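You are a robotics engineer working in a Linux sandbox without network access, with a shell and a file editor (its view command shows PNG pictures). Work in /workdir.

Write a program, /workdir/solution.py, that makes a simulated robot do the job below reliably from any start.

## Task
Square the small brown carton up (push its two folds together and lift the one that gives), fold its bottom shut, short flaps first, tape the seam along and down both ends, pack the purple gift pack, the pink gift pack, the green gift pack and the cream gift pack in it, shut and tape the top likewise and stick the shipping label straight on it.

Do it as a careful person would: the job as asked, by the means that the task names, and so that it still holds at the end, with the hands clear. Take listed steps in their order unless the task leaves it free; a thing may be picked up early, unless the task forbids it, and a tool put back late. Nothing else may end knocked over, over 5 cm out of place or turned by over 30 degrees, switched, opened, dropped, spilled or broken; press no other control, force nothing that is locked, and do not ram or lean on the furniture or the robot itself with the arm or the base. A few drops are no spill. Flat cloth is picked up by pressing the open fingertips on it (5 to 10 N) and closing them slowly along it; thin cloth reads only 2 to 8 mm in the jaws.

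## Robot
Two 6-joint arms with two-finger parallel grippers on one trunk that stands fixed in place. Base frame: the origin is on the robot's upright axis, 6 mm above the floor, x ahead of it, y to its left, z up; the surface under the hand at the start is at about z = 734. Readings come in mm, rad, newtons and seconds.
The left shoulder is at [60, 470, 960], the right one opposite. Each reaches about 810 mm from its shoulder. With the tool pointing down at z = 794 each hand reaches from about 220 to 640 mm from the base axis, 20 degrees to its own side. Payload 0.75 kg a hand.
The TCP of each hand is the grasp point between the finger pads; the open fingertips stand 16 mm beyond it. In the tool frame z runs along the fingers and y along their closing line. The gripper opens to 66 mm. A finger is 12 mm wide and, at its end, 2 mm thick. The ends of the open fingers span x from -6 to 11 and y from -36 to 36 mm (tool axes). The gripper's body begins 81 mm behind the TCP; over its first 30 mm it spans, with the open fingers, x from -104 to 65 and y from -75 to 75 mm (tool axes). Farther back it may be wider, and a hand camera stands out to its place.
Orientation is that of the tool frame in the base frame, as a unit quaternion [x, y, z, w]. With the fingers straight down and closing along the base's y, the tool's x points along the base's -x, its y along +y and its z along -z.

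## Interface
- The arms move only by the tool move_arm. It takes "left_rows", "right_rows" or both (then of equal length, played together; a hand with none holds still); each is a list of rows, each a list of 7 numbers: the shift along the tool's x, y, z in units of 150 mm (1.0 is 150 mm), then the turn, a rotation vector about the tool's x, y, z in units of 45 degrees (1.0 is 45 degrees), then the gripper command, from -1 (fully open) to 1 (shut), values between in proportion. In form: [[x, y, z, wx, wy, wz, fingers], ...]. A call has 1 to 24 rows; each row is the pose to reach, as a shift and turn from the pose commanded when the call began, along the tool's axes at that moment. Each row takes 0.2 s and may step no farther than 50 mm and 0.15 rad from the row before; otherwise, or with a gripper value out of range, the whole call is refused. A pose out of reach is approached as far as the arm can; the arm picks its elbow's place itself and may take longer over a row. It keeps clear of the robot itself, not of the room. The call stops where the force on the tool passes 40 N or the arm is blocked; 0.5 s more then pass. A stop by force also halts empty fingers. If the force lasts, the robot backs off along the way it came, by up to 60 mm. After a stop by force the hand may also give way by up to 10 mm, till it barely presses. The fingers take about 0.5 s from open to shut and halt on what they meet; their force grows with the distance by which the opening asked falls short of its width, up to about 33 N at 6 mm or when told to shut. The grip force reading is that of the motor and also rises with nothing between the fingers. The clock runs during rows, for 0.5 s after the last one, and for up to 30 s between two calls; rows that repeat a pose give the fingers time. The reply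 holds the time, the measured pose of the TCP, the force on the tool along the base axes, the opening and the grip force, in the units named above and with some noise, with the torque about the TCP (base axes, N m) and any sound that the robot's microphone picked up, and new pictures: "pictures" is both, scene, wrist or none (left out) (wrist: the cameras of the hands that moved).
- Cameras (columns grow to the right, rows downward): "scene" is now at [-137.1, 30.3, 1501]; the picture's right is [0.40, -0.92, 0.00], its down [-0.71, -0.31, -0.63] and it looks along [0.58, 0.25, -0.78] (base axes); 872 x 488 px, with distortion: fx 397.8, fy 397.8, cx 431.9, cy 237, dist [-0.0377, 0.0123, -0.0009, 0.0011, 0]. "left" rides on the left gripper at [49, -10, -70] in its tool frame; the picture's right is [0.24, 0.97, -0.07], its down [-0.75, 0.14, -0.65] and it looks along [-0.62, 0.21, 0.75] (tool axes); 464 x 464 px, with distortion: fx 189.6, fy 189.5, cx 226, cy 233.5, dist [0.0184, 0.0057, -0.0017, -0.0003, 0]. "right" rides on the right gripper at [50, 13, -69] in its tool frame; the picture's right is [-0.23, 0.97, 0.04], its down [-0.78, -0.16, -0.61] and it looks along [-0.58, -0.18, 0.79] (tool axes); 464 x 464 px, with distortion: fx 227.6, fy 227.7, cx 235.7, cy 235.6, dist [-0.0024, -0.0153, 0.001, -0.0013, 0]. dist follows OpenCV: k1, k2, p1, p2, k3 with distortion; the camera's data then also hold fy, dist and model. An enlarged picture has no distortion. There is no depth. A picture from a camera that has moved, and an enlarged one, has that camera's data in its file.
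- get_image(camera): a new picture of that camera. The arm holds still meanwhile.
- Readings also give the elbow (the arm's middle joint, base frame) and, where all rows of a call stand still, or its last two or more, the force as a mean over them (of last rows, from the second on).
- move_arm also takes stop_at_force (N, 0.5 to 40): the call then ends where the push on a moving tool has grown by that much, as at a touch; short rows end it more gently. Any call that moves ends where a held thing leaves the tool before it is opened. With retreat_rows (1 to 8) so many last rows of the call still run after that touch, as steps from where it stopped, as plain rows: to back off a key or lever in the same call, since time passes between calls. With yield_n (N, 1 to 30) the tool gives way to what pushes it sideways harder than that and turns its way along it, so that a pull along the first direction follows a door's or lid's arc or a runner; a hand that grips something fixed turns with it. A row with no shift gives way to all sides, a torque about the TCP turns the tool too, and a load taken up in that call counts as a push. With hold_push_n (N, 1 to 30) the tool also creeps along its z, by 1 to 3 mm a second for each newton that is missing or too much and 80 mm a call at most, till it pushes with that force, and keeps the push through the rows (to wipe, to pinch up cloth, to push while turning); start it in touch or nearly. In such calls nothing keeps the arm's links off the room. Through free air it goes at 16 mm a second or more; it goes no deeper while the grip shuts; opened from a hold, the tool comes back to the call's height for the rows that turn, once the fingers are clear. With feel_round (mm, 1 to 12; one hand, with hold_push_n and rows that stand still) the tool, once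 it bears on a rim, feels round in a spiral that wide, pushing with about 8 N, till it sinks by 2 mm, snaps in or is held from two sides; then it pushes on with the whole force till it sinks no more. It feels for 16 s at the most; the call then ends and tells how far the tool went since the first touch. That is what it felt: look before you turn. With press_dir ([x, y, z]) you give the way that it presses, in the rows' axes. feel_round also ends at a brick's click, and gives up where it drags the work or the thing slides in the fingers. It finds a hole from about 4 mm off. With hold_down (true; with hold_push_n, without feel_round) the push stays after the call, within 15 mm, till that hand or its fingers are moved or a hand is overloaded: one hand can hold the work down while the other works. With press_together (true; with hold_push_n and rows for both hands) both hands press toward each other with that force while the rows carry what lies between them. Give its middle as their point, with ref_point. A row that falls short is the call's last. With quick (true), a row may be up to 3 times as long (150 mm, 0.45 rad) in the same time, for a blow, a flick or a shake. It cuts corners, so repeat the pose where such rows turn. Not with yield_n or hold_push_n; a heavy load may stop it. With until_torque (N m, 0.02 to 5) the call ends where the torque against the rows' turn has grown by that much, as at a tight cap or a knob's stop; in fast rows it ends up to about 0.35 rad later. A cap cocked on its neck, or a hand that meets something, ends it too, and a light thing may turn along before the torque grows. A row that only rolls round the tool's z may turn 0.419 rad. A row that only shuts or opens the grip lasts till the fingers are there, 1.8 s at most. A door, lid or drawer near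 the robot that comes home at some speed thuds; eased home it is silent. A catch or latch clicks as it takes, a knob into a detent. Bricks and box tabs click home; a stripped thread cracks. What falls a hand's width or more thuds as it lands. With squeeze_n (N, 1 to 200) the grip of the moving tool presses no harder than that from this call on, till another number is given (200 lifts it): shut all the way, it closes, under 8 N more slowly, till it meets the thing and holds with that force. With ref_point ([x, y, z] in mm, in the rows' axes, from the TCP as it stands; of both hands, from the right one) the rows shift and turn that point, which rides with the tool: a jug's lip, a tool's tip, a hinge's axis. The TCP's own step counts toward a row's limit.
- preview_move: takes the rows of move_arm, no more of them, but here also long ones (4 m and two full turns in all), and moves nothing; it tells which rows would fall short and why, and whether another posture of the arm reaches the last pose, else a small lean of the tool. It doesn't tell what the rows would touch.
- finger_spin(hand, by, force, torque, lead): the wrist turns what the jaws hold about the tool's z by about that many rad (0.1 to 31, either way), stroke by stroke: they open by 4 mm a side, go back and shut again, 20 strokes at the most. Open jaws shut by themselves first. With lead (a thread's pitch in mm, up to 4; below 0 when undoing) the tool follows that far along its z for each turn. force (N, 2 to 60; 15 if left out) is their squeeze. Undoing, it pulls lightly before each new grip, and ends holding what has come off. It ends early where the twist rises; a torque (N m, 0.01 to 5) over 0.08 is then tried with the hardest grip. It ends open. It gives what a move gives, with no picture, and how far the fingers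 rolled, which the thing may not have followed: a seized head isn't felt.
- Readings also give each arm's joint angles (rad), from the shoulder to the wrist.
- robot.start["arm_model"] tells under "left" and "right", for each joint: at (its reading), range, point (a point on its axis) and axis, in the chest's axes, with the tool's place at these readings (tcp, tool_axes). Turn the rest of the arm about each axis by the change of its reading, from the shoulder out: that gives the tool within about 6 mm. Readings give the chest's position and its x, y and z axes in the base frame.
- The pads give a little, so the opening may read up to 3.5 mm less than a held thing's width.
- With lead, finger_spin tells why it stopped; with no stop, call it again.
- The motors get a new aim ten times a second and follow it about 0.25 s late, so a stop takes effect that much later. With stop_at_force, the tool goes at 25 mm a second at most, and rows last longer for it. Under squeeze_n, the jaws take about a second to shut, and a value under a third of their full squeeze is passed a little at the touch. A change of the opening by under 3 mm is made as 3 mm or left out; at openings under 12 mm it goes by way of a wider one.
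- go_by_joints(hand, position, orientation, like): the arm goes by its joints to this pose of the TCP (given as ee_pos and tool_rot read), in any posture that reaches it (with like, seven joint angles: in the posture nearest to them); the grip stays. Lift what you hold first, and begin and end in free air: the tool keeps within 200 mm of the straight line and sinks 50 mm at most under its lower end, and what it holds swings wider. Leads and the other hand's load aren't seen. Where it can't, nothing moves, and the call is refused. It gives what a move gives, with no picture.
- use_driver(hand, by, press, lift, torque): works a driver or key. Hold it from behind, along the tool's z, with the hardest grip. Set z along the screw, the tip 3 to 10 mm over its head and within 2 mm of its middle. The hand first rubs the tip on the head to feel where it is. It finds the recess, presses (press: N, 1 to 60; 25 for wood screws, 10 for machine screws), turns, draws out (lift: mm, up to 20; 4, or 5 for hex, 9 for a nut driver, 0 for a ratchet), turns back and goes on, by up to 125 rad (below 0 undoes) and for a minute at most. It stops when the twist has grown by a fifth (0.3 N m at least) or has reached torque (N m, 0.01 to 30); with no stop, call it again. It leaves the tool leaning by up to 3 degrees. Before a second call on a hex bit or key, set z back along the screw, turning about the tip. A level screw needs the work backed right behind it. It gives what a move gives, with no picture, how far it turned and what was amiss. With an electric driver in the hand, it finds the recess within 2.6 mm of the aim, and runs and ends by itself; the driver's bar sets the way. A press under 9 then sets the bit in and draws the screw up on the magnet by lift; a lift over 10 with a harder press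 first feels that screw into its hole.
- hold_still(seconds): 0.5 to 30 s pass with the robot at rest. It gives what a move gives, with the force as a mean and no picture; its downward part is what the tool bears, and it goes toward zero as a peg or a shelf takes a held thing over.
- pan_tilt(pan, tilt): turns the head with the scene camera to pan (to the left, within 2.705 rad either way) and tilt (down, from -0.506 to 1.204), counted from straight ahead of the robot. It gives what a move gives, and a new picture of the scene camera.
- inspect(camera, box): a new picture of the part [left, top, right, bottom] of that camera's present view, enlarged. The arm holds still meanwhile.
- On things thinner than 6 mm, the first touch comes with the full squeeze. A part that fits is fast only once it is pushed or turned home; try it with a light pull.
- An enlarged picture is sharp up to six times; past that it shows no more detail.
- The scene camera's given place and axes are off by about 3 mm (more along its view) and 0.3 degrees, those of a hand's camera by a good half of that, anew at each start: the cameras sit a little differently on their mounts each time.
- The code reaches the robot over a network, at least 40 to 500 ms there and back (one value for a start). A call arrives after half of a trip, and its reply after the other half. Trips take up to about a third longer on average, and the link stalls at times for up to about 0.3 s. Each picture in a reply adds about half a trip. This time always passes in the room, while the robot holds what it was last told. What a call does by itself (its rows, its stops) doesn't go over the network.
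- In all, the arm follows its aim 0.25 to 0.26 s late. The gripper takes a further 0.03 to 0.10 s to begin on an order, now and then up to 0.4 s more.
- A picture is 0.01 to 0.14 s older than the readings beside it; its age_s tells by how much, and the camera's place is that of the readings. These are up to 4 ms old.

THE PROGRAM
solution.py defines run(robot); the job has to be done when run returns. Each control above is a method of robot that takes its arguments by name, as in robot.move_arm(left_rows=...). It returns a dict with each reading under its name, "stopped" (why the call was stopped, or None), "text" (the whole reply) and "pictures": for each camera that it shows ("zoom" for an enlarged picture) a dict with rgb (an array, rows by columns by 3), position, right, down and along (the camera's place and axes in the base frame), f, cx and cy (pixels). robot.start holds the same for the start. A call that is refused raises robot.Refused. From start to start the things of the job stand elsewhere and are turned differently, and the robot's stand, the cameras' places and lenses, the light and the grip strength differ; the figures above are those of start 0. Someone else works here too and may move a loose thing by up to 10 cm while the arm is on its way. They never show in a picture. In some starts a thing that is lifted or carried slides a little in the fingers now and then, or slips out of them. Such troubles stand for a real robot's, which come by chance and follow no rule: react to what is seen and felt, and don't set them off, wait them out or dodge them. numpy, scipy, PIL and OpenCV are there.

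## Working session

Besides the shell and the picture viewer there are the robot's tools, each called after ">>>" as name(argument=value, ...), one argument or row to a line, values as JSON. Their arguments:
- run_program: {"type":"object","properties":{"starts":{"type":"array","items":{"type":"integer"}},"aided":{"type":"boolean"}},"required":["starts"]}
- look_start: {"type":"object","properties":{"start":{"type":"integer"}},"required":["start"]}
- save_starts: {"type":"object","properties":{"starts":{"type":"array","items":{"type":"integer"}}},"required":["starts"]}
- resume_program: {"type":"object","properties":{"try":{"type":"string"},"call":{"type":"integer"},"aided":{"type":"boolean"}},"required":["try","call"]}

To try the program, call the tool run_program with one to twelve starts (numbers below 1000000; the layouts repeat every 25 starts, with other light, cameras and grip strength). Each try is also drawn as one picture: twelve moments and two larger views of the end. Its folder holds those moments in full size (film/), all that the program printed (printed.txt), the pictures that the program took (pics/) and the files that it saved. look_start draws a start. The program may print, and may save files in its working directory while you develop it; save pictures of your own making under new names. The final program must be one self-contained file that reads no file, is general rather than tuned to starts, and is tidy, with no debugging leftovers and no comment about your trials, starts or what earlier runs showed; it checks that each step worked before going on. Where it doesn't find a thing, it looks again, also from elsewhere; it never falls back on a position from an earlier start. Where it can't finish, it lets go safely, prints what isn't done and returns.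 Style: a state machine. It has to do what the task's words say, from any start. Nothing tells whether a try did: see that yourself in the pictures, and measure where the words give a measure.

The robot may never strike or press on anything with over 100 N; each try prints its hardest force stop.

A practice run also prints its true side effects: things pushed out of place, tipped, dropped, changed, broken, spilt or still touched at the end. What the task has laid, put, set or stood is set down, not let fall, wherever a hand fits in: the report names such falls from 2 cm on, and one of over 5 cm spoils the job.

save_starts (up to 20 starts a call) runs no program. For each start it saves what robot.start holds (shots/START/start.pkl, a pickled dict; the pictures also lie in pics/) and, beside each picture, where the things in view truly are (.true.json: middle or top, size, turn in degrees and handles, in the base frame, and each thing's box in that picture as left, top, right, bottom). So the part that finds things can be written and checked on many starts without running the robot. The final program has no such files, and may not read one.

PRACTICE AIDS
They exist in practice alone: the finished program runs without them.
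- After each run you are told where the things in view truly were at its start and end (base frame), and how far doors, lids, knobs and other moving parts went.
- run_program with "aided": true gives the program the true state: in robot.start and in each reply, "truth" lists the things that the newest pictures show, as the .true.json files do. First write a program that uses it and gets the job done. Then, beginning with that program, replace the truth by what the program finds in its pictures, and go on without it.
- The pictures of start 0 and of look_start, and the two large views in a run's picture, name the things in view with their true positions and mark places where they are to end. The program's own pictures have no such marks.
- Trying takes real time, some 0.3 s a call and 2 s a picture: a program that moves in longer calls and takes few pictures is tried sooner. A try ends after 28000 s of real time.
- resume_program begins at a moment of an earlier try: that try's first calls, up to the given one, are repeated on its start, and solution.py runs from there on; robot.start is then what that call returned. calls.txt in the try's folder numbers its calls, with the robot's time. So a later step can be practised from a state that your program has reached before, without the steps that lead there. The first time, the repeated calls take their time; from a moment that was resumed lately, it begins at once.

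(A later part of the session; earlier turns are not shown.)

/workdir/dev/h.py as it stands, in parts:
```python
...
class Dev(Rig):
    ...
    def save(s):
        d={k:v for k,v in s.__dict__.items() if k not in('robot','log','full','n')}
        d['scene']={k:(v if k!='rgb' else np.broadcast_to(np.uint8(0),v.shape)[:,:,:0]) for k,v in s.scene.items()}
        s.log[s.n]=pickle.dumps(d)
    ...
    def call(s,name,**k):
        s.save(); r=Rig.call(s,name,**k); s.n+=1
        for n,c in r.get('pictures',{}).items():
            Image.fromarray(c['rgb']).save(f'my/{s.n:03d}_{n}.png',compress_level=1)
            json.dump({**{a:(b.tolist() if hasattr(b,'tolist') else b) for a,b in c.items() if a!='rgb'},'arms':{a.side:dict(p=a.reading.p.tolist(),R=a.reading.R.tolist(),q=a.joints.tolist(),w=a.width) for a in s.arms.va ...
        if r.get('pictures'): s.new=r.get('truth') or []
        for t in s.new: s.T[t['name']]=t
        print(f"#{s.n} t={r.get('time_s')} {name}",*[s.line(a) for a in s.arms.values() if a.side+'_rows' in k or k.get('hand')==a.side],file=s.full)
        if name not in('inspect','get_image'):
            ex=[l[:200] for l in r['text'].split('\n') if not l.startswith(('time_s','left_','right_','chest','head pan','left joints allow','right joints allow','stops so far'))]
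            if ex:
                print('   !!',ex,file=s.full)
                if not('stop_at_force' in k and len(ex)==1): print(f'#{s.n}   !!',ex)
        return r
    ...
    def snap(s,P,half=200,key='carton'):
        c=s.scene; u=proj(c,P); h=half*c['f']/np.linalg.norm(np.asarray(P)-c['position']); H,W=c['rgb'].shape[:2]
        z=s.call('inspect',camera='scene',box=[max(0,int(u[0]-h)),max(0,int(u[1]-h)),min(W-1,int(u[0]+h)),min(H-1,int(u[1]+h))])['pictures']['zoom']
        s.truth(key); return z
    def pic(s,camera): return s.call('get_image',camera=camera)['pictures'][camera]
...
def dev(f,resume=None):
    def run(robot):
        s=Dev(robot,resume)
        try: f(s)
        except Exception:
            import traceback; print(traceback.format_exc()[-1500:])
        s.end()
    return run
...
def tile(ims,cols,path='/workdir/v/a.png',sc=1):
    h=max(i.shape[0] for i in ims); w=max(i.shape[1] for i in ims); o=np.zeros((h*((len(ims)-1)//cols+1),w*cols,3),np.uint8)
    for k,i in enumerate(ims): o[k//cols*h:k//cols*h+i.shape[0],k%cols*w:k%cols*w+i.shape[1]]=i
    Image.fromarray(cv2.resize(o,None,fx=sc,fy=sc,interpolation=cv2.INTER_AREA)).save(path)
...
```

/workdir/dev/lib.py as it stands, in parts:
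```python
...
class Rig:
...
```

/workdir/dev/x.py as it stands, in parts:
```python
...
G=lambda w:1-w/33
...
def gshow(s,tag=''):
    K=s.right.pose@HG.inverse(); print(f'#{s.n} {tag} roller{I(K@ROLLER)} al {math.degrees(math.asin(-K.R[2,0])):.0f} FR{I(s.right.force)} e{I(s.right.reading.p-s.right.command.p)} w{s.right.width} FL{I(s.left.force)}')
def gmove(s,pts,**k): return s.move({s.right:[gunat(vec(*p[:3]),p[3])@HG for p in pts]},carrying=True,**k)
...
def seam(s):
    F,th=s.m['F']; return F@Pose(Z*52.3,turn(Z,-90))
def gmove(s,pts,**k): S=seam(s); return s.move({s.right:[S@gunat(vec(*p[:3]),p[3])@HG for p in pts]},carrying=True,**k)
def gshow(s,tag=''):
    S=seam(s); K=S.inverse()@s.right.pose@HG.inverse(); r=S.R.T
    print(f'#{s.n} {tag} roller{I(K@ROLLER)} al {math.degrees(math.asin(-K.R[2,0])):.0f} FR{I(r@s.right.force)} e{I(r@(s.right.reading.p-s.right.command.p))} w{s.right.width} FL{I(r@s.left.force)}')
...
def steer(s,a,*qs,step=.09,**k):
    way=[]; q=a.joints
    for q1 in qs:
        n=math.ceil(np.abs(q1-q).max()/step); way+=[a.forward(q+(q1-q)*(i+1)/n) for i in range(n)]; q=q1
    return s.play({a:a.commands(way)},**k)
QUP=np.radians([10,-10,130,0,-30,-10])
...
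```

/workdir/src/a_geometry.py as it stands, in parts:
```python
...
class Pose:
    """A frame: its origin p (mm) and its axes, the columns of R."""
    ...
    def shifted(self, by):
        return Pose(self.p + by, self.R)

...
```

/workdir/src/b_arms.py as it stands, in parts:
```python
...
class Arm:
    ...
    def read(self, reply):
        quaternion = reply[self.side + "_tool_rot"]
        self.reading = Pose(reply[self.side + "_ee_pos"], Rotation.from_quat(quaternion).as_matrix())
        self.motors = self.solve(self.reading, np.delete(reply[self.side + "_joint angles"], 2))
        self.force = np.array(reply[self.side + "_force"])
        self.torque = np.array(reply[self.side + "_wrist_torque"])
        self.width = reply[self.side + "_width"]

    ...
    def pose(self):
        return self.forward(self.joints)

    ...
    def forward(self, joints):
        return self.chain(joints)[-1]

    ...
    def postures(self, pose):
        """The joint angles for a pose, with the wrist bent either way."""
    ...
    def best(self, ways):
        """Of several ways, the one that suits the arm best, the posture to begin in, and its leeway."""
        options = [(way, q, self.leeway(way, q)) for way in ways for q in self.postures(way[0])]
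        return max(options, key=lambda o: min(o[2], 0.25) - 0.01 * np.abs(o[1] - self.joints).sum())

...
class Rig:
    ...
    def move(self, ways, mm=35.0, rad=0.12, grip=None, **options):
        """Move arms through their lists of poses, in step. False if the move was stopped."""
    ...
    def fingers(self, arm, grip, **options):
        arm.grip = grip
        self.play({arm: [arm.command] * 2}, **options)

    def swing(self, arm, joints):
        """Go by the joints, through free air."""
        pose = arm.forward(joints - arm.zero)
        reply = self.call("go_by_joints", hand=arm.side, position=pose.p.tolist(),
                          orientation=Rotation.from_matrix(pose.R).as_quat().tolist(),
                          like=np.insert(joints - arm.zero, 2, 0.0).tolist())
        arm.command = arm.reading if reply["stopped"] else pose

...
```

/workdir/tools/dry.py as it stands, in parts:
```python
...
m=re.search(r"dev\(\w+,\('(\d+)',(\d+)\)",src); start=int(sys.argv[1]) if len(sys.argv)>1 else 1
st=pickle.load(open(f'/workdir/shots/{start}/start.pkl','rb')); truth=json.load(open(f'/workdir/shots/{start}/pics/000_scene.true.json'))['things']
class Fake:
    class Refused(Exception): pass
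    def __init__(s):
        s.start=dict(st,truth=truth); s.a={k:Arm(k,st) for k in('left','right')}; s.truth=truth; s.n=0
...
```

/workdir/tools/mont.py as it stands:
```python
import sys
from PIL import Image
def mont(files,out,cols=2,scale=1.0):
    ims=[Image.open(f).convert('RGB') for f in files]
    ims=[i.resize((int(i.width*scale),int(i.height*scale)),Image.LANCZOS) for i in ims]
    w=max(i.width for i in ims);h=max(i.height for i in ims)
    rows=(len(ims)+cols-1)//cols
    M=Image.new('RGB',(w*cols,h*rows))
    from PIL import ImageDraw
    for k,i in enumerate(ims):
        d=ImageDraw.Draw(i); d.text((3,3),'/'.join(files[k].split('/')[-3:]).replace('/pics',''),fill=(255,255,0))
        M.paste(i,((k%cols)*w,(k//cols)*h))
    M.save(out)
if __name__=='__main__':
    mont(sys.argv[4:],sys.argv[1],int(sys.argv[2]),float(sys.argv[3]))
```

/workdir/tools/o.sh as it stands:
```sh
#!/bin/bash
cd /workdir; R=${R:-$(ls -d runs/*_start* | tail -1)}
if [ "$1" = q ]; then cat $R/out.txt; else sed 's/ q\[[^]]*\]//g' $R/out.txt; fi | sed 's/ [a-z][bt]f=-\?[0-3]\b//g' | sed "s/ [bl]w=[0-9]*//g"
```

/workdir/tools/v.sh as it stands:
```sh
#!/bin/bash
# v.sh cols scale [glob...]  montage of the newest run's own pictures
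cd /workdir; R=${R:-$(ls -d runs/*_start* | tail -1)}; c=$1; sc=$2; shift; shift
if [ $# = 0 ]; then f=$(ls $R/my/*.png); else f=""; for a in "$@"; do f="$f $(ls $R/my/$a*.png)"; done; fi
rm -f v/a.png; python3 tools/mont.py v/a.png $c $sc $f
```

>>> resume_program(
  try="066_start1",
  call=108,
  aided=true,
)

```text
start 1: the program ran to its end; ended at 246 s after 35 calls; force stops 0; side effects: order carton back bottom is still touched; order gun is still touched; picture: runs/067_start1/film.png
truly, at the start (base frame, mm): small brown carton middle [378.0, 60.0, 737.0], turned -99.0 degrees; purple gift pack middle [364.0, 347.0, 752.0], turned -127.0 degrees; small brown carton inside top [334.0, 67.0, 824.0], turned -99.0 degrees; pink gift pack middle [479.0, 327.0, 752.0], turned -82.0 degrees; green gift pack middle [597.0, 325.0, 752.0], turned -115.0 degrees; cream gift pack middle [710.0, 328.0, 752.0], turned -96.0 degrees; shipping label middle [672.0, -265.0, 811.0], turned -93.0 degrees; small brown carton back wall middle [352.0, -108.0, 747.0], turned to 178.0 degrees (shut 90.0, open 0.0); small brown carton back bottom flap middle [260.0, -94.0, 747.0], turned to 0.0 degrees (shut 90.0, open 0.0); small brown carton back top flap middle [445.0, -122.0, 747.0], turned to 0.0 degrees (shut 90.0, open 0.0); small brown carton left wall middle [383.0, 95.0, 744.0], turned to 2.0 degrees (shut 90.0, open 0.0); small brown carton front bottom flap middle [285.0, 74.0, 737.0], turned to 0.0 degrees (shut 90.0, open 0.0); small brown carton front top flap middle [471.0, 46.0, 737.0], turned to 0.0 degrees (shut 90.0, open 0.0); small brown carton left bottom flap middle [294.0, 108.0, 744.0], turned to 0.0 degrees (shut 90.0, open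 0.0); small brown carton left top flap middle [472.0, 81.0, 744.0], turned to 0.0 degrees (shut 90.0, open 0.0); red tape gun middle [443.0, -438.0, 765.0], turned 4.0 degrees
truly, at the end (base frame, mm): small brown carton middle [354.0, -100.0, 872.0], turned -25.0 degrees; purple gift pack middle [364.0, 347.0, 752.0], turned -127.0 degrees; small brown carton inside top [392.0, -21.0, 917.0], turned -25.0 degrees; pink gift pack middle [479.0, 327.0, 752.0], turned -82.0 degrees; green gift pack middle [597.0, 325.0, 752.0], turned -115.0 degrees; cream gift pack middle [710.0, 328.0, 752.0], turned -96.0 degrees; shipping label middle [672.0, -265.0, 811.0], turned -93.0 degrees; small brown carton back bottom flap middle [416.0, 16.0, 922.0], turned to 90.3 degrees (shut 90.0, open 0.0); small brown carton back wall middle [435.0, 55.0, 872.0], turned to 92.3 degrees (shut 90.0, open 0.0); red tape gun middle [244.0, 44.0, 1008.0], turned -29.0 degrees; small brown carton right bottom flap middle [466.0, -55.0, 919.0], turned to 90.0 degrees (shut 90.0, open 0.0); small brown carton left bottom flap middle [323.0, 10.0, 919.0], turned to 90.0 degrees (shut 90.0, open 0.0); small brown carton front bottom flap middle [373.0, -60.0, 923.0], turned to 90.2 degrees (shut 90.0, open 0.0); small brown carton right wall middle [505.0, -75.0, 872.0], turned to 87.7 degrees (shut 90.0, open 0.0); small brown carton left wall middle [284.0, 30.0, 872.0], turned to 87.7 degrees (shut 90.0, open 0.0); small brown carton back top flap middle [434.0, 54.0, 778.0], turned to 0.2 degrees (shut 90.0, open 0.0)
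truly, parts that move: small brown carton back wall turns from 90 (shut) to 0 (open) degrees: 178 at the start, 92.2 to 178 on the way, 92.3 at the end; small brown carton back bottom flap turns from 90 (shut) to 0 (open) degrees: 0 at the start, -0.5 to 90.3 on the way, 90.3 at the end; small brown carton back top flap turns from 90 (shut) to 0 (open) degrees: 0 at the start, -0.3 to 2.1 on the way, 0.2 at the end; small brown carton left wall turns from 90 (shut) to 0 (open) degrees: 2 at the start, 2 to 87.8 on the way, 87.7 at the end; small brown carton front bottom flap turns from 90 (shut) to 0 (open) degrees: 0 at the start, 0 to 90.3 on the way, 90.2 at the end; small brown carton front top flap turns from 90 (shut) to 0 (open) degrees: 0 at the start, -1.9 to 1.9 on the way, 1.9 at the end; small brown carton left bottom flap turns from 90 (shut) to 0 (open) degrees: 0 at the start, 0 to 96.9 on the way, 90 at the end; small brown carton left top flap turns from 90 (shut) to 0 (open) degrees: 0 at the start, 0 to 0 on the way, -0 at the end
```

```bash
cd /workdir && tools/o.sh | cut -c1-190; tools/v.sh 4 0.45 *zoom
```

```text
#109  roller[159,-1,-57] al 81 FR[1,1,-2] e[4,-1,-11] w21.8 FL[-2,0,18] TRUE[153,5,-58] al 82 c[1,-1] box[-3,0,0]
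#111  roller[137,-4,-59] al 78 FR[10,4,-6] e[15,1,-37] w21.8 FL[-3,1,18] TRUE[136,2,-58] al 78 c[0,-1] box[-3,0,0]
#113   !! ['heard: rip']
#113  roller[137,-5,-11] al 77 FR[5,0,-10] e[13,4,-46] w21.8 FL[-4,1,18] TRUE[136,0,-11] al 77 c[2,0] box[-3,0,0]
#115   !! ['heard: rip']
#116  roller[103,4,14] al 44 FR[1,3,3] e[2,1,-7] w21.8 FL[-2,1,17] TRUE[103,9,12] al 43 c[2,-2] box[-3,1,0]
#118   !! ['heard: rip, rip']
#118  roller[51,4,14] al 43 FR[3,6,1] e[2,4,-14] w21.8 FL[-2,2,17] TRUE[53,9,13] al 42 c[2,-2] box[-3,1,0]
#125  roller[49,4,14] al 43 FR[2,6,0] e[1,4,-14] w21.8 FL[-1,0,17] TRUE[50,8,11] al 43 c[1,-2] box[-3,1,0]
#127   !! ['heard: rip, rip, rip']
#128   !! ['heard: rip']
#128  roller[-56,4,14] al 28 FR[3,-5,2] e[2,-1,-6] w21.8 FL[-1,1,16] TRUE[-51,9,13] al 27 c[1,-2] box[-3,2,0]
#130   !! ['heard: rip']
#130  roller[-139,0,-2] al 31 FR[2,-5,-3] e[-1,-2,-15] w21.8 FL[-1,2,17] TRUE[-135,3,-7] al 31 c[1,-1] box[-3,1,0]
#132  roller[-138,0,-29] al 37 FR[-3,2,-1] e[-2,0,-14] w21.8 FL[-2,0,18] TRUE[-136,2,-32] al 36 c[1,0] box[-3,1,0]
#134  roller[-137,0,-70] al 40 FR[-2,1,-1] e[-5,-1,-9] w21.8 FL[-1,1,17] TRUE[-134,2,-73] al 40 c[2,0] box[-3,1,0]
#136  roller[-141,-1,-64] al 51 FR[-5,5,-7] e[-5,2,-30] w21.8 FL[-1,0,18] TRUE[-139,1,-67] al 52 c[2,0] box[-3,1,0]
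#138  roller[-152,1,-59] al 64 FR[-7,7,-4] e[-11,2,-24] w21.8 FL[-1,1,17] TRUE[-153,3,-63] al 65 c[2,-1] box[-3,1,0]
#140  roller[-161,4,-50] al 76 FR[-7,6,-1] e[-15,2,-15] w21.8 FL[-1,0,16] TRUE[-166,1,-52] al 78 c[2,-1] box[-3,1,0]
#142  roller[-178,-1,-63] al 76 FR[2,-7,-2] e[2,-3,-16] w21.8 FL[-1,0,16] TRUE[-180,-5,-66] al 77 c[2,1] box[-3,1,0]
```

View /workdir/v/a.png

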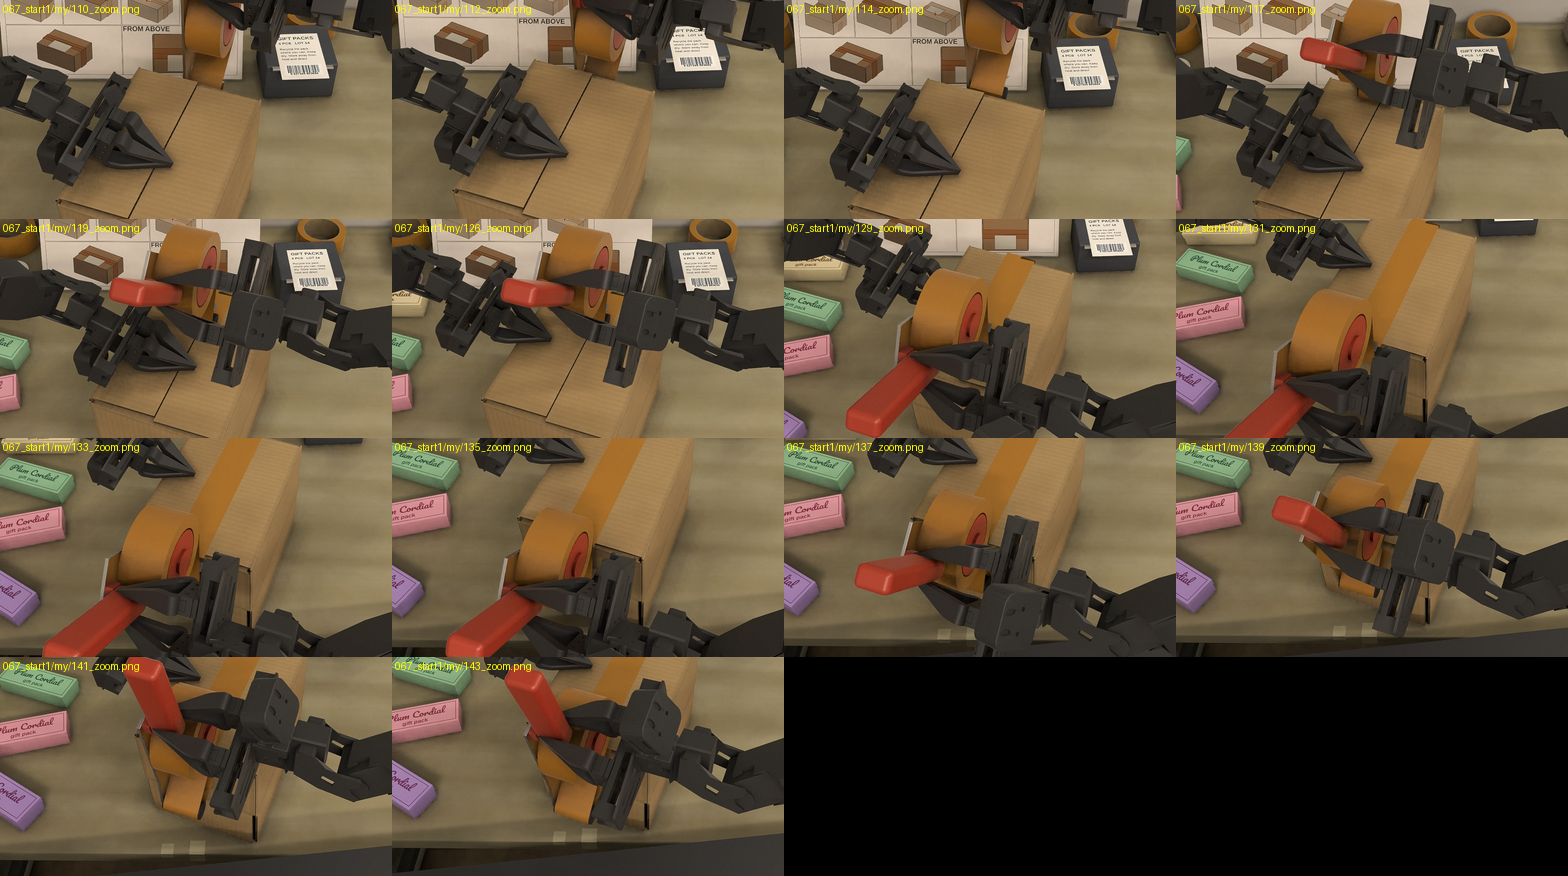

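```bash
cd /workdir && cat > solution.py <<'E'
import sys; sys.path.insert(0,'/workdir/dev')
from x import *
def f(s):
    L,R=s.left,s.right; F,th=s.m['F']; S=seam(s)
    assert gmove(s,[(-185,0,-20,75),(-185,-30,40,75),(-100,-200,60,75)],mm=12); s.snap(S@vec(-110,0,-20),130)
    assert s.move({R:R.forward(QUP)},carrying=True); g=s.m['g']
    assert steer(s,R,R.postures(g.shifted(Z*50))[0],carrying=True); s.snap(g.p,200,'gun')
    s.move({R:g},mm=8); R.load=0; s.fingers(R,G(50)); s.move({R:g.shifted(Z*120)}); s.snap(g.p,200,'gun')
    s.move({L:[L.pose.shifted(Z*40),L.pose.shifted(Z*150+Y*150)]}); s.snap(S.p,170)
    D=Pose(S@vec(200,-40,60),aim(S.R@vec(-.2,.3,-1),x=S.R[:,0])); s.swing(R,R.best([[D,D]])[1]); s.pic('right')
run=dev(f,('067',143))
E
python3 tools/dry.py
```

```text
dry ok
```

>>> resume_program(
  try="067_start1",
  call=143,
  aided=true,
)

```text
start 1: the program ran to its end; ended at 279 s after 15 calls; force stops 0; side effects: none; picture: runs/068_start1/film.png
truly, at the start (base frame, mm): small brown carton middle [378.0, 60.0, 737.0], turned -99.0 degrees; purple gift pack middle [364.0, 347.0, 752.0], turned -127.0 degrees; small brown carton inside top [334.0, 67.0, 824.0], turned -99.0 degrees; pink gift pack middle [479.0, 327.0, 752.0], turned -82.0 degrees; green gift pack middle [597.0, 325.0, 752.0], turned -115.0 degrees; cream gift pack middle [710.0, 328.0, 752.0], turned -96.0 degrees; shipping label middle [672.0, -265.0, 811.0], turned -93.0 degrees; small brown carton back wall middle [352.0, -108.0, 747.0], turned to 178.0 degrees (shut 90.0, open 0.0); small brown carton back bottom flap middle [260.0, -94.0, 747.0], turned to 0.0 degrees (shut 90.0, open 0.0); small brown carton back top flap middle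 [445.0, -122.0, 747.0], turned to 0.0 degrees (shut 90.0, open 0.0); small brown carton left wall middle [383.0, 95.0, 744.0], turned to 2.0 degrees (shut 90.0, open 0.0); small brown carton front bottom flap middle [285.0, 74.0, 737.0], turned to 0.0 degrees (shut 90.0, open 0.0); small brown carton front top flap middle [471.0, 46.0, 737.0], turned to 0.0 degrees (shut 90.0, open 0.0); small brown carton left bottom flap middle [294.0, 108.0, 744.0], turned to 0.0 degrees (shut 90.0, open 0.0); small brown carton left top flap middle [472.0, 81.0, 744.0], turned to 0.0 degrees (shut 90.0, open 0.0); red tape gun middle [443.0, -438.0, 765.0], turned 4.0 degrees
truly, at the end (base frame, mm): small brown carton middle [354.0, -100.0, 872.0], turned -25.0 degrees; purple gift pack middle [364.0, 347.0, 752.0], turned -127.0 degrees; small brown carton inside top [391.0, -21.0, 917.0], turned -25.0 degrees; pink gift pack middle [479.0, 327.0, 752.0], turned -82.0 degrees; green gift pack middle [597.0, 325.0, 752.0], turned -115.0 degrees; cream gift pack middle [710.0, 328.0, 752.0], turned -96.0 degrees; shipping label middle [672.0, -265.0, 811.0], turned -93.0 degrees; small brown carton right wall middle [505.0, -75.0, 872.0], turned to 87.7 degrees (shut 90.0, open 0.0); small brown carton right bottom flap middle [466.0, -55.0, 919.0], turned to 90.0 degrees (shut 90.0, open 0.0); small brown carton front bottom flap middle [373.0, -60.0, 923.0], turned to 90.2 degrees (shut 90.0, open 0.0); small brown carton right top flap middle [504.0, -75.0, 782.0], turned to 0.1 degrees (shut 90.0, open 0.0); small brown carton back bottom flap middle [416.0, 16.0, 923.0], turned to 90.3 degrees (shut 90.0, open 0.0); small brown carton back wall middle [435.0, 55.0, 872.0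], turned to 92.3 degrees (shut 90.0, open 0.0); small brown carton left bottom flap middle [323.0, 10.0, 919.0], turned to 90.0 degrees (shut 90.0, open 0.0); label feeder middle [698.0, -266.0, 773.0], turned -93.0 degrees; small brown carton front top flap middle [355.0, -99.0, 778.0], turned to 0.6 degrees (shut 90.0, open 0.0)
truly, parts that move: small brown carton back wall turns from 90 (shut) to 0 (open) degrees: 178 at the start, 92.3 to 178 on the way, 92.3 at the end; small brown carton back bottom flap turns from 90 (shut) to 0 (open) degrees: 0 at the start, 0 to 90.3 on the way, 90.3 at the end; small brown carton back top flap turns from 90 (shut) to 0 (open) degrees: 0 at the start, 0 to 0.2 on the way, 0.2 at the end; small brown carton left wall turns from 90 (shut) to 0 (open) degrees: 2 at the start, 2 to 87.7 on the way, 87.7 at the end; small brown carton front bottom flap turns from 90 (shut) to 0 (open) degrees: 0 at the start, 0 to 90.3 on the way, 90.2 at the end; small brown carton front top flap turns from 90 (shut) to 0 (open) degrees: 0 at the start, 0 to 1.9 on the way, 0.6 at the end; small brown carton left bottom flap turns from 90 (shut) to 0 (open) degrees: 0 at the start, 0 to 90 on the way, 90 at the end; small brown carton left top flap turns from 90 (shut) to 0 (open) degrees: 0 at the start, 0 to 0 on the way, -0 at the end
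```

```bash
cd /workdir && tools/o.sh | cut -c1-190; tools/v.sh 2 0.9
```

```text
#144   !! ['heard: snap']
#146 TRUTH [ [354,-99,872] yaw -25.0 tilt 90] bbf=90 fbf=90 lbf=90 rbf=90
#150 TRUTH [red tape gun [439,-433,813] yaw 12.0 tilt 2]
#154 TRUTH [red tape gun [442,-435,765] yaw 12.0 tilt 0]
#156 TRUTH [ [354,-100,872] yaw -25.0 tilt 90] bbf=90 fbf=90 lbf=90 rbf=90
```

View /workdir/v/a.png

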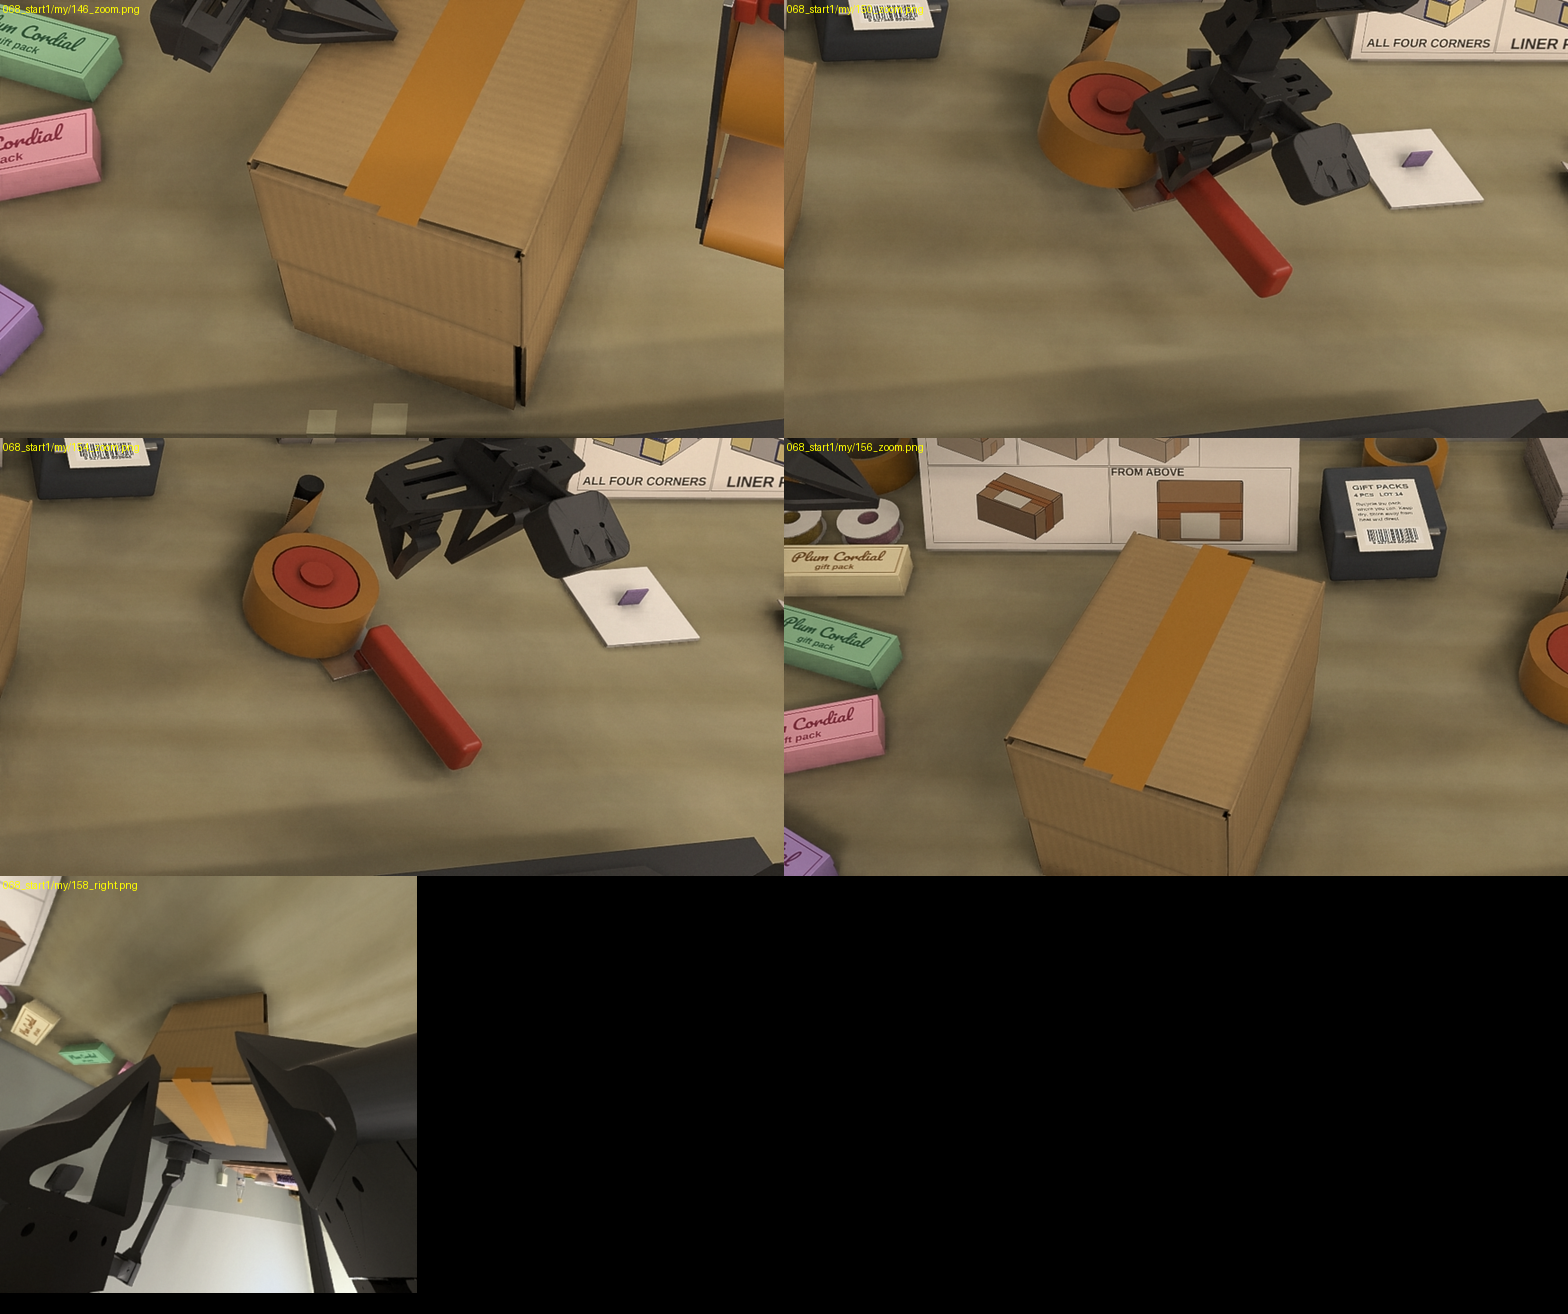

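```bash
cd /workdir
python3 - <<'E'
import sys; sys.path.insert(0,'dev')
from h import *
def c(p,box,sc): 
    im=Image.open(p).convert('RGB').crop(box); return np.array(im.resize((int(im.width*sc),int(im.height*sc)),Image.LANCZOS))
tile([c('runs/067_start1/my/%d_zoom.png'%k,(280,130,560,450),1.7) for k in(133,135,137,139,141,143)],3)
E
```

```text
(no output)
```

View /workdir/v/a.png

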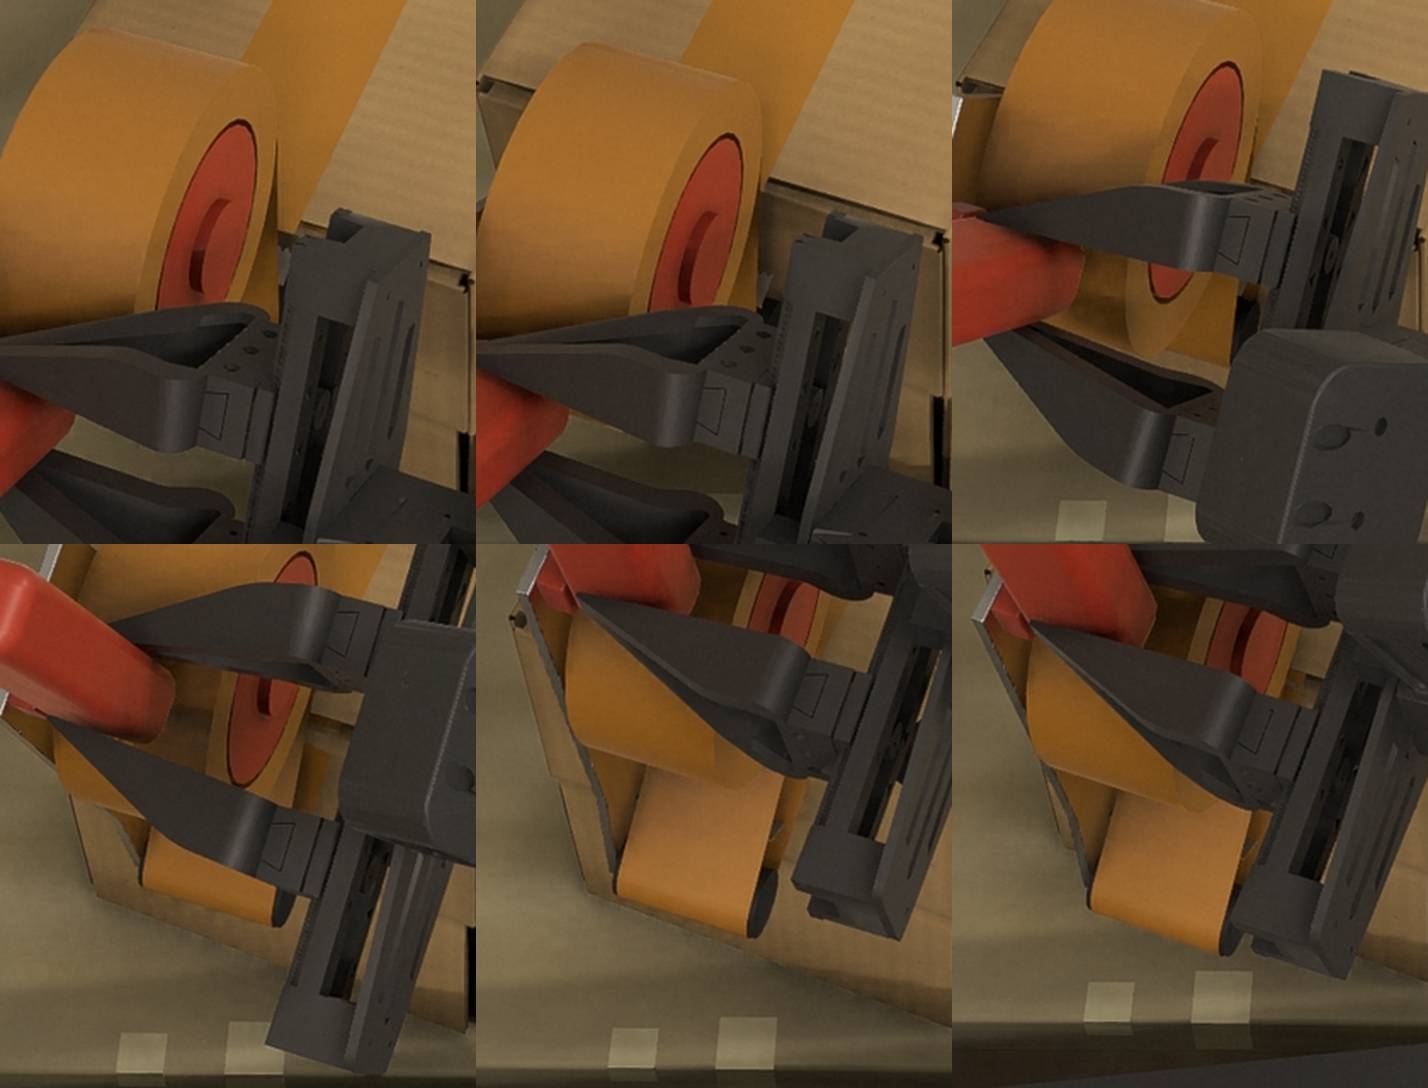

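```bash
cd /workdir && python3 - <<'E'
import re
p='dev/h.py'; t=open(p).read()
t=t.replace("s.save(); r=Rig.call(s,name,**k); s.n+=1\n","s.save(); r=Rig.call(s,name,**k); s.n+=1; s.heard=getattr(s,'heard',[])+[w for l in re.findall('heard: (.*)',r['text']) for w in l.split(', ')]\n")
open(p,'w').write(t)
E
cat > solution.py <<'E'
import sys; sys.path.insert(0,'/workdir/dev')
from x import *
def f(s):
    L,R=s.left,s.right; F,th=s.m['F']; S=seam(s)
    for al,x in ((35,-122),(35,-110),(15,-128),(15,-116),(0,-124),(0,-112)):
        assert gmove(s,[(-150,0,-14,al)],mm=6,rad=.06); assert gmove(s,[(x,0,-14,al)],mm=4); s.heard=[]
        for z in(-28,-42): assert gmove(s,[(x,0,z,al)],mm=4); gshow(s,(al,x,z),z<-30)
        if s.heard: break
    assert gmove(s,[(x,0,-62,al)],mm=4); gshow(s)
    for x in range(-145,-260,-12):
        assert gmove(s,[(x,0,-62+max(0,-180-x),38)],mm=4,rad=.05); gshow(s,'',x in(-157,-181) or 'snap' in s.heard)
        if 'snap' in s.heard: break
    assert gmove(s,[(-185,-30,40,60),(-100,-200,60,75)],mm=12); s.snap(S@vec(-110,0,-20),130)
run=dev(f,('067',131))
E
python3 tools/dry.py
```

```text
dry ok
```

>>> resume_program(
  try="067_start1",
  call=131,
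  aided=true,
)

```text
start 1: the program ran to its end; ended at 260 s after 20 calls; force stops 0; side effects: order carton back bottom is still touched; order gun is still touched; picture: runs/069_start1/film.png
truly, at the start (base frame, mm): small brown carton middle [378.0, 60.0, 737.0], turned -99.0 degrees; purple gift pack middle [364.0, 347.0, 752.0], turned -127.0 degrees; small brown carton inside top [334.0, 67.0, 824.0], turned -99.0 degrees; pink gift pack middle [479.0, 327.0, 752.0], turned -82.0 degrees; green gift pack middle [597.0, 325.0, 752.0], turned -115.0 degrees; cream gift pack middle [710.0, 328.0, 752.0], turned -96.0 degrees; shipping label middle [672.0, -265.0, 811.0], turned -93.0 degrees; small brown carton back wall middle [352.0, -108.0, 747.0], turned to 178.0 degrees (shut 90.0, open 0.0); small brown carton back bottom flap middle [260.0, -94.0, 747.0], turned to 0.0 degrees (shut 90.0, open 0.0); small brown carton back top flap middle [445.0, -122.0, 747.0], turned to 0.0 degrees (shut 90.0, open 0.0); small brown carton left wall middle [383.0, 95.0, 744.0], turned to 2.0 degrees (shut 90.0, open 0.0); small brown carton front bottom flap middle [285.0, 74.0, 737.0], turned to 0.0 degrees (shut 90.0, open 0.0); small brown carton front top flap middle [471.0, 46.0, 737.0], turned to 0.0 degrees (shut 90.0, open 0.0); small brown carton left bottom flap middle [294.0, 108.0, 744.0], turned to 0.0 degrees (shut 90.0, open 0.0); small brown carton left top flap middle [472.0, 81.0, 744.0], turned to 0.0 degrees (shut 90.0, open 0.0); red tape gun middle [443.0, -438.0, 765.0], turned 4.0 degrees
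truly, at the end (base frame, mm): small brown carton middle [354.0, -100.0, 872.0], turned -25.0 degrees; purple gift pack middle [364.0, 347.0, 752.0], turned -127.0 degrees; small brown carton inside top [391.0, -21.0, 917.0], turned -25.0 degrees; pink gift pack middle [479.0, 327.0, 752.0], turned -82.0 degrees; green gift pack middle [597.0, 325.0, 752.0], turned -115.0 degrees; cream gift pack middle [710.0, 328.0, 752.0], turned -96.0 degrees; shipping label middle [672.0, -265.0, 811.0], turned -93.0 degrees; small brown carton back bottom flap middle [416.0, 15.0, 922.0], turned to 90.3 degrees (shut 90.0, open 0.0); small brown carton back wall middle [434.0, 54.0, 872.0], turned to 92.3 degrees (shut 90.0, open 0.0); red tape gun middle [225.0, -166.0, 1124.0], turned -24.0 degrees; small brown carton left bottom flap middle [323.0, 10.0, 919.0], turned to 90.0 degrees (shut 90.0, open 0.0); small brown carton front bottom flap middle [373.0, -61.0, 923.0], turned to 90.2 degrees (shut 90.0, open 0.0); small brown carton left wall middle [284.0, 30.0, 872.0], turned to 87.7 degrees (shut 90.0, open 0.0); small brown carton back top flap middle [434.0, 54.0, 778.0], turned to 0.0 degrees (shut 90.0, open 0.0); small brown carton left top flap middle [284.0, 30.0, 782.0], turned to -0.0 degrees (shut 90.0, open 0.0); small brown carton front top flap middle [354.0, -99.0, 778.0], turned to 0.8 degrees (shut 90.0, open 0.0)
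truly, parts that move: small brown carton back wall turns from 90 (shut) to 0 (open) degrees: 178 at the start, 92.3 to 178 on the way, 92.3 at the end; small brown carton back bottom flap turns from 90 (shut) to 0 (open) degrees: 0 at the start, 0 to 90.3 on the way, 90.3 at the end; small brown carton back top flap turns from 90 (shut) to 0 (open) degrees: 0 at the start, 0 to 0 on the way, 0 at the end; small brown carton left wall turns from 90 (shut) to 0 (open) degrees: 2 at the start, 2 to 87.7 on the way, 87.7 at the end; small brown carton front bottom flap turns from 90 (shut) to 0 (open) degrees: 0 at the start, 0 to 90.3 on the way, 90.2 at the end; small brown carton front top flap turns from 90 (shut) to 0 (open) degrees: 0 at the start, 0 to 1.9 on the way, 0.8 at the end; small brown carton left bottom flap turns from 90 (shut) to 0 (open) degrees: 0 at the start, 0 to 90 on the way, 90 at the end; small brown carton left top flap turns from 90 (shut) to 0 (open) degrees: 0 at the start, 0 to 0 on the way, -0 at the end
```

```bash
cd /workdir && tools/o.sh | cut -c1-190; tools/v.sh 4 0.45 *zoom
```

```text
#134   !! ['heard: rip']
#134 (35, -122, -28) roller[-132,0,-30] al 37 FR[-5,0,0] e[-10,-2,-7] w21.8 FL[-2,0,17]
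#135 (35, -122, -42) roller[-128,1,-44] al 36 FR[-4,0,0] e[-9,-1,-8] w22.2 FL[-1,0,18] TRUE[-135,4,-57] al 40 c[1,-1] box[-3,1,0]
#137  roller[-128,0,-68] al 38 FR[-4,1,-1] e[-5,-1,-9] w22.2 FL[-2,1,17] TRUE[-134,3,-80] al 42 c[0,-1] box[-3,1,0]
#139  roller[-147,-1,-67] al 39 FR[1,-3,-7] e[3,-2,-26] w22.2 FL[0,1,17]
#140  roller[-159,-1,-65] al 39 FR[4,-6,-2] e[3,-2,-16] w22.2 FL[-1,0,18] TRUE[-166,1,-78] al 44 c[1,0] box[-3,1,0]
#142  roller[-171,0,-65] al 39 FR[4,-5,-2] e[3,-2,-15] w22.2 FL[-1,0,17]
#143  roller[-183,-1,-64] al 39 FR[4,-6,-2] e[3,-1,-15] w22.2 FL[0,1,18] TRUE[-188,1,-76] al 43 c[0,0] box[-3,1,0]
#145  roller[-196,-2,-56] al 40 FR[1,0,-10] e[2,1,-39] w22.2 FL[-1,0,17]
#146  roller[-207,-2,-45] al 39 FR[0,1,-9] e[2,2,-41] w22.2 FL[0,1,17]
#147   !! ['heard: snap']
#147  roller[-221,-3,-34] al 40 FR[0,0,-9] e[1,1,-42] w22.2 FL[-1,1,18] TRUE[-229,0,-46] al 44 c[1,0] box[-3,1,0]
#151 TRUTH [ [354,-100,872] yaw -25.0 tilt 90] bbf=90 fbf=90 lbf=90 rbf=90
```

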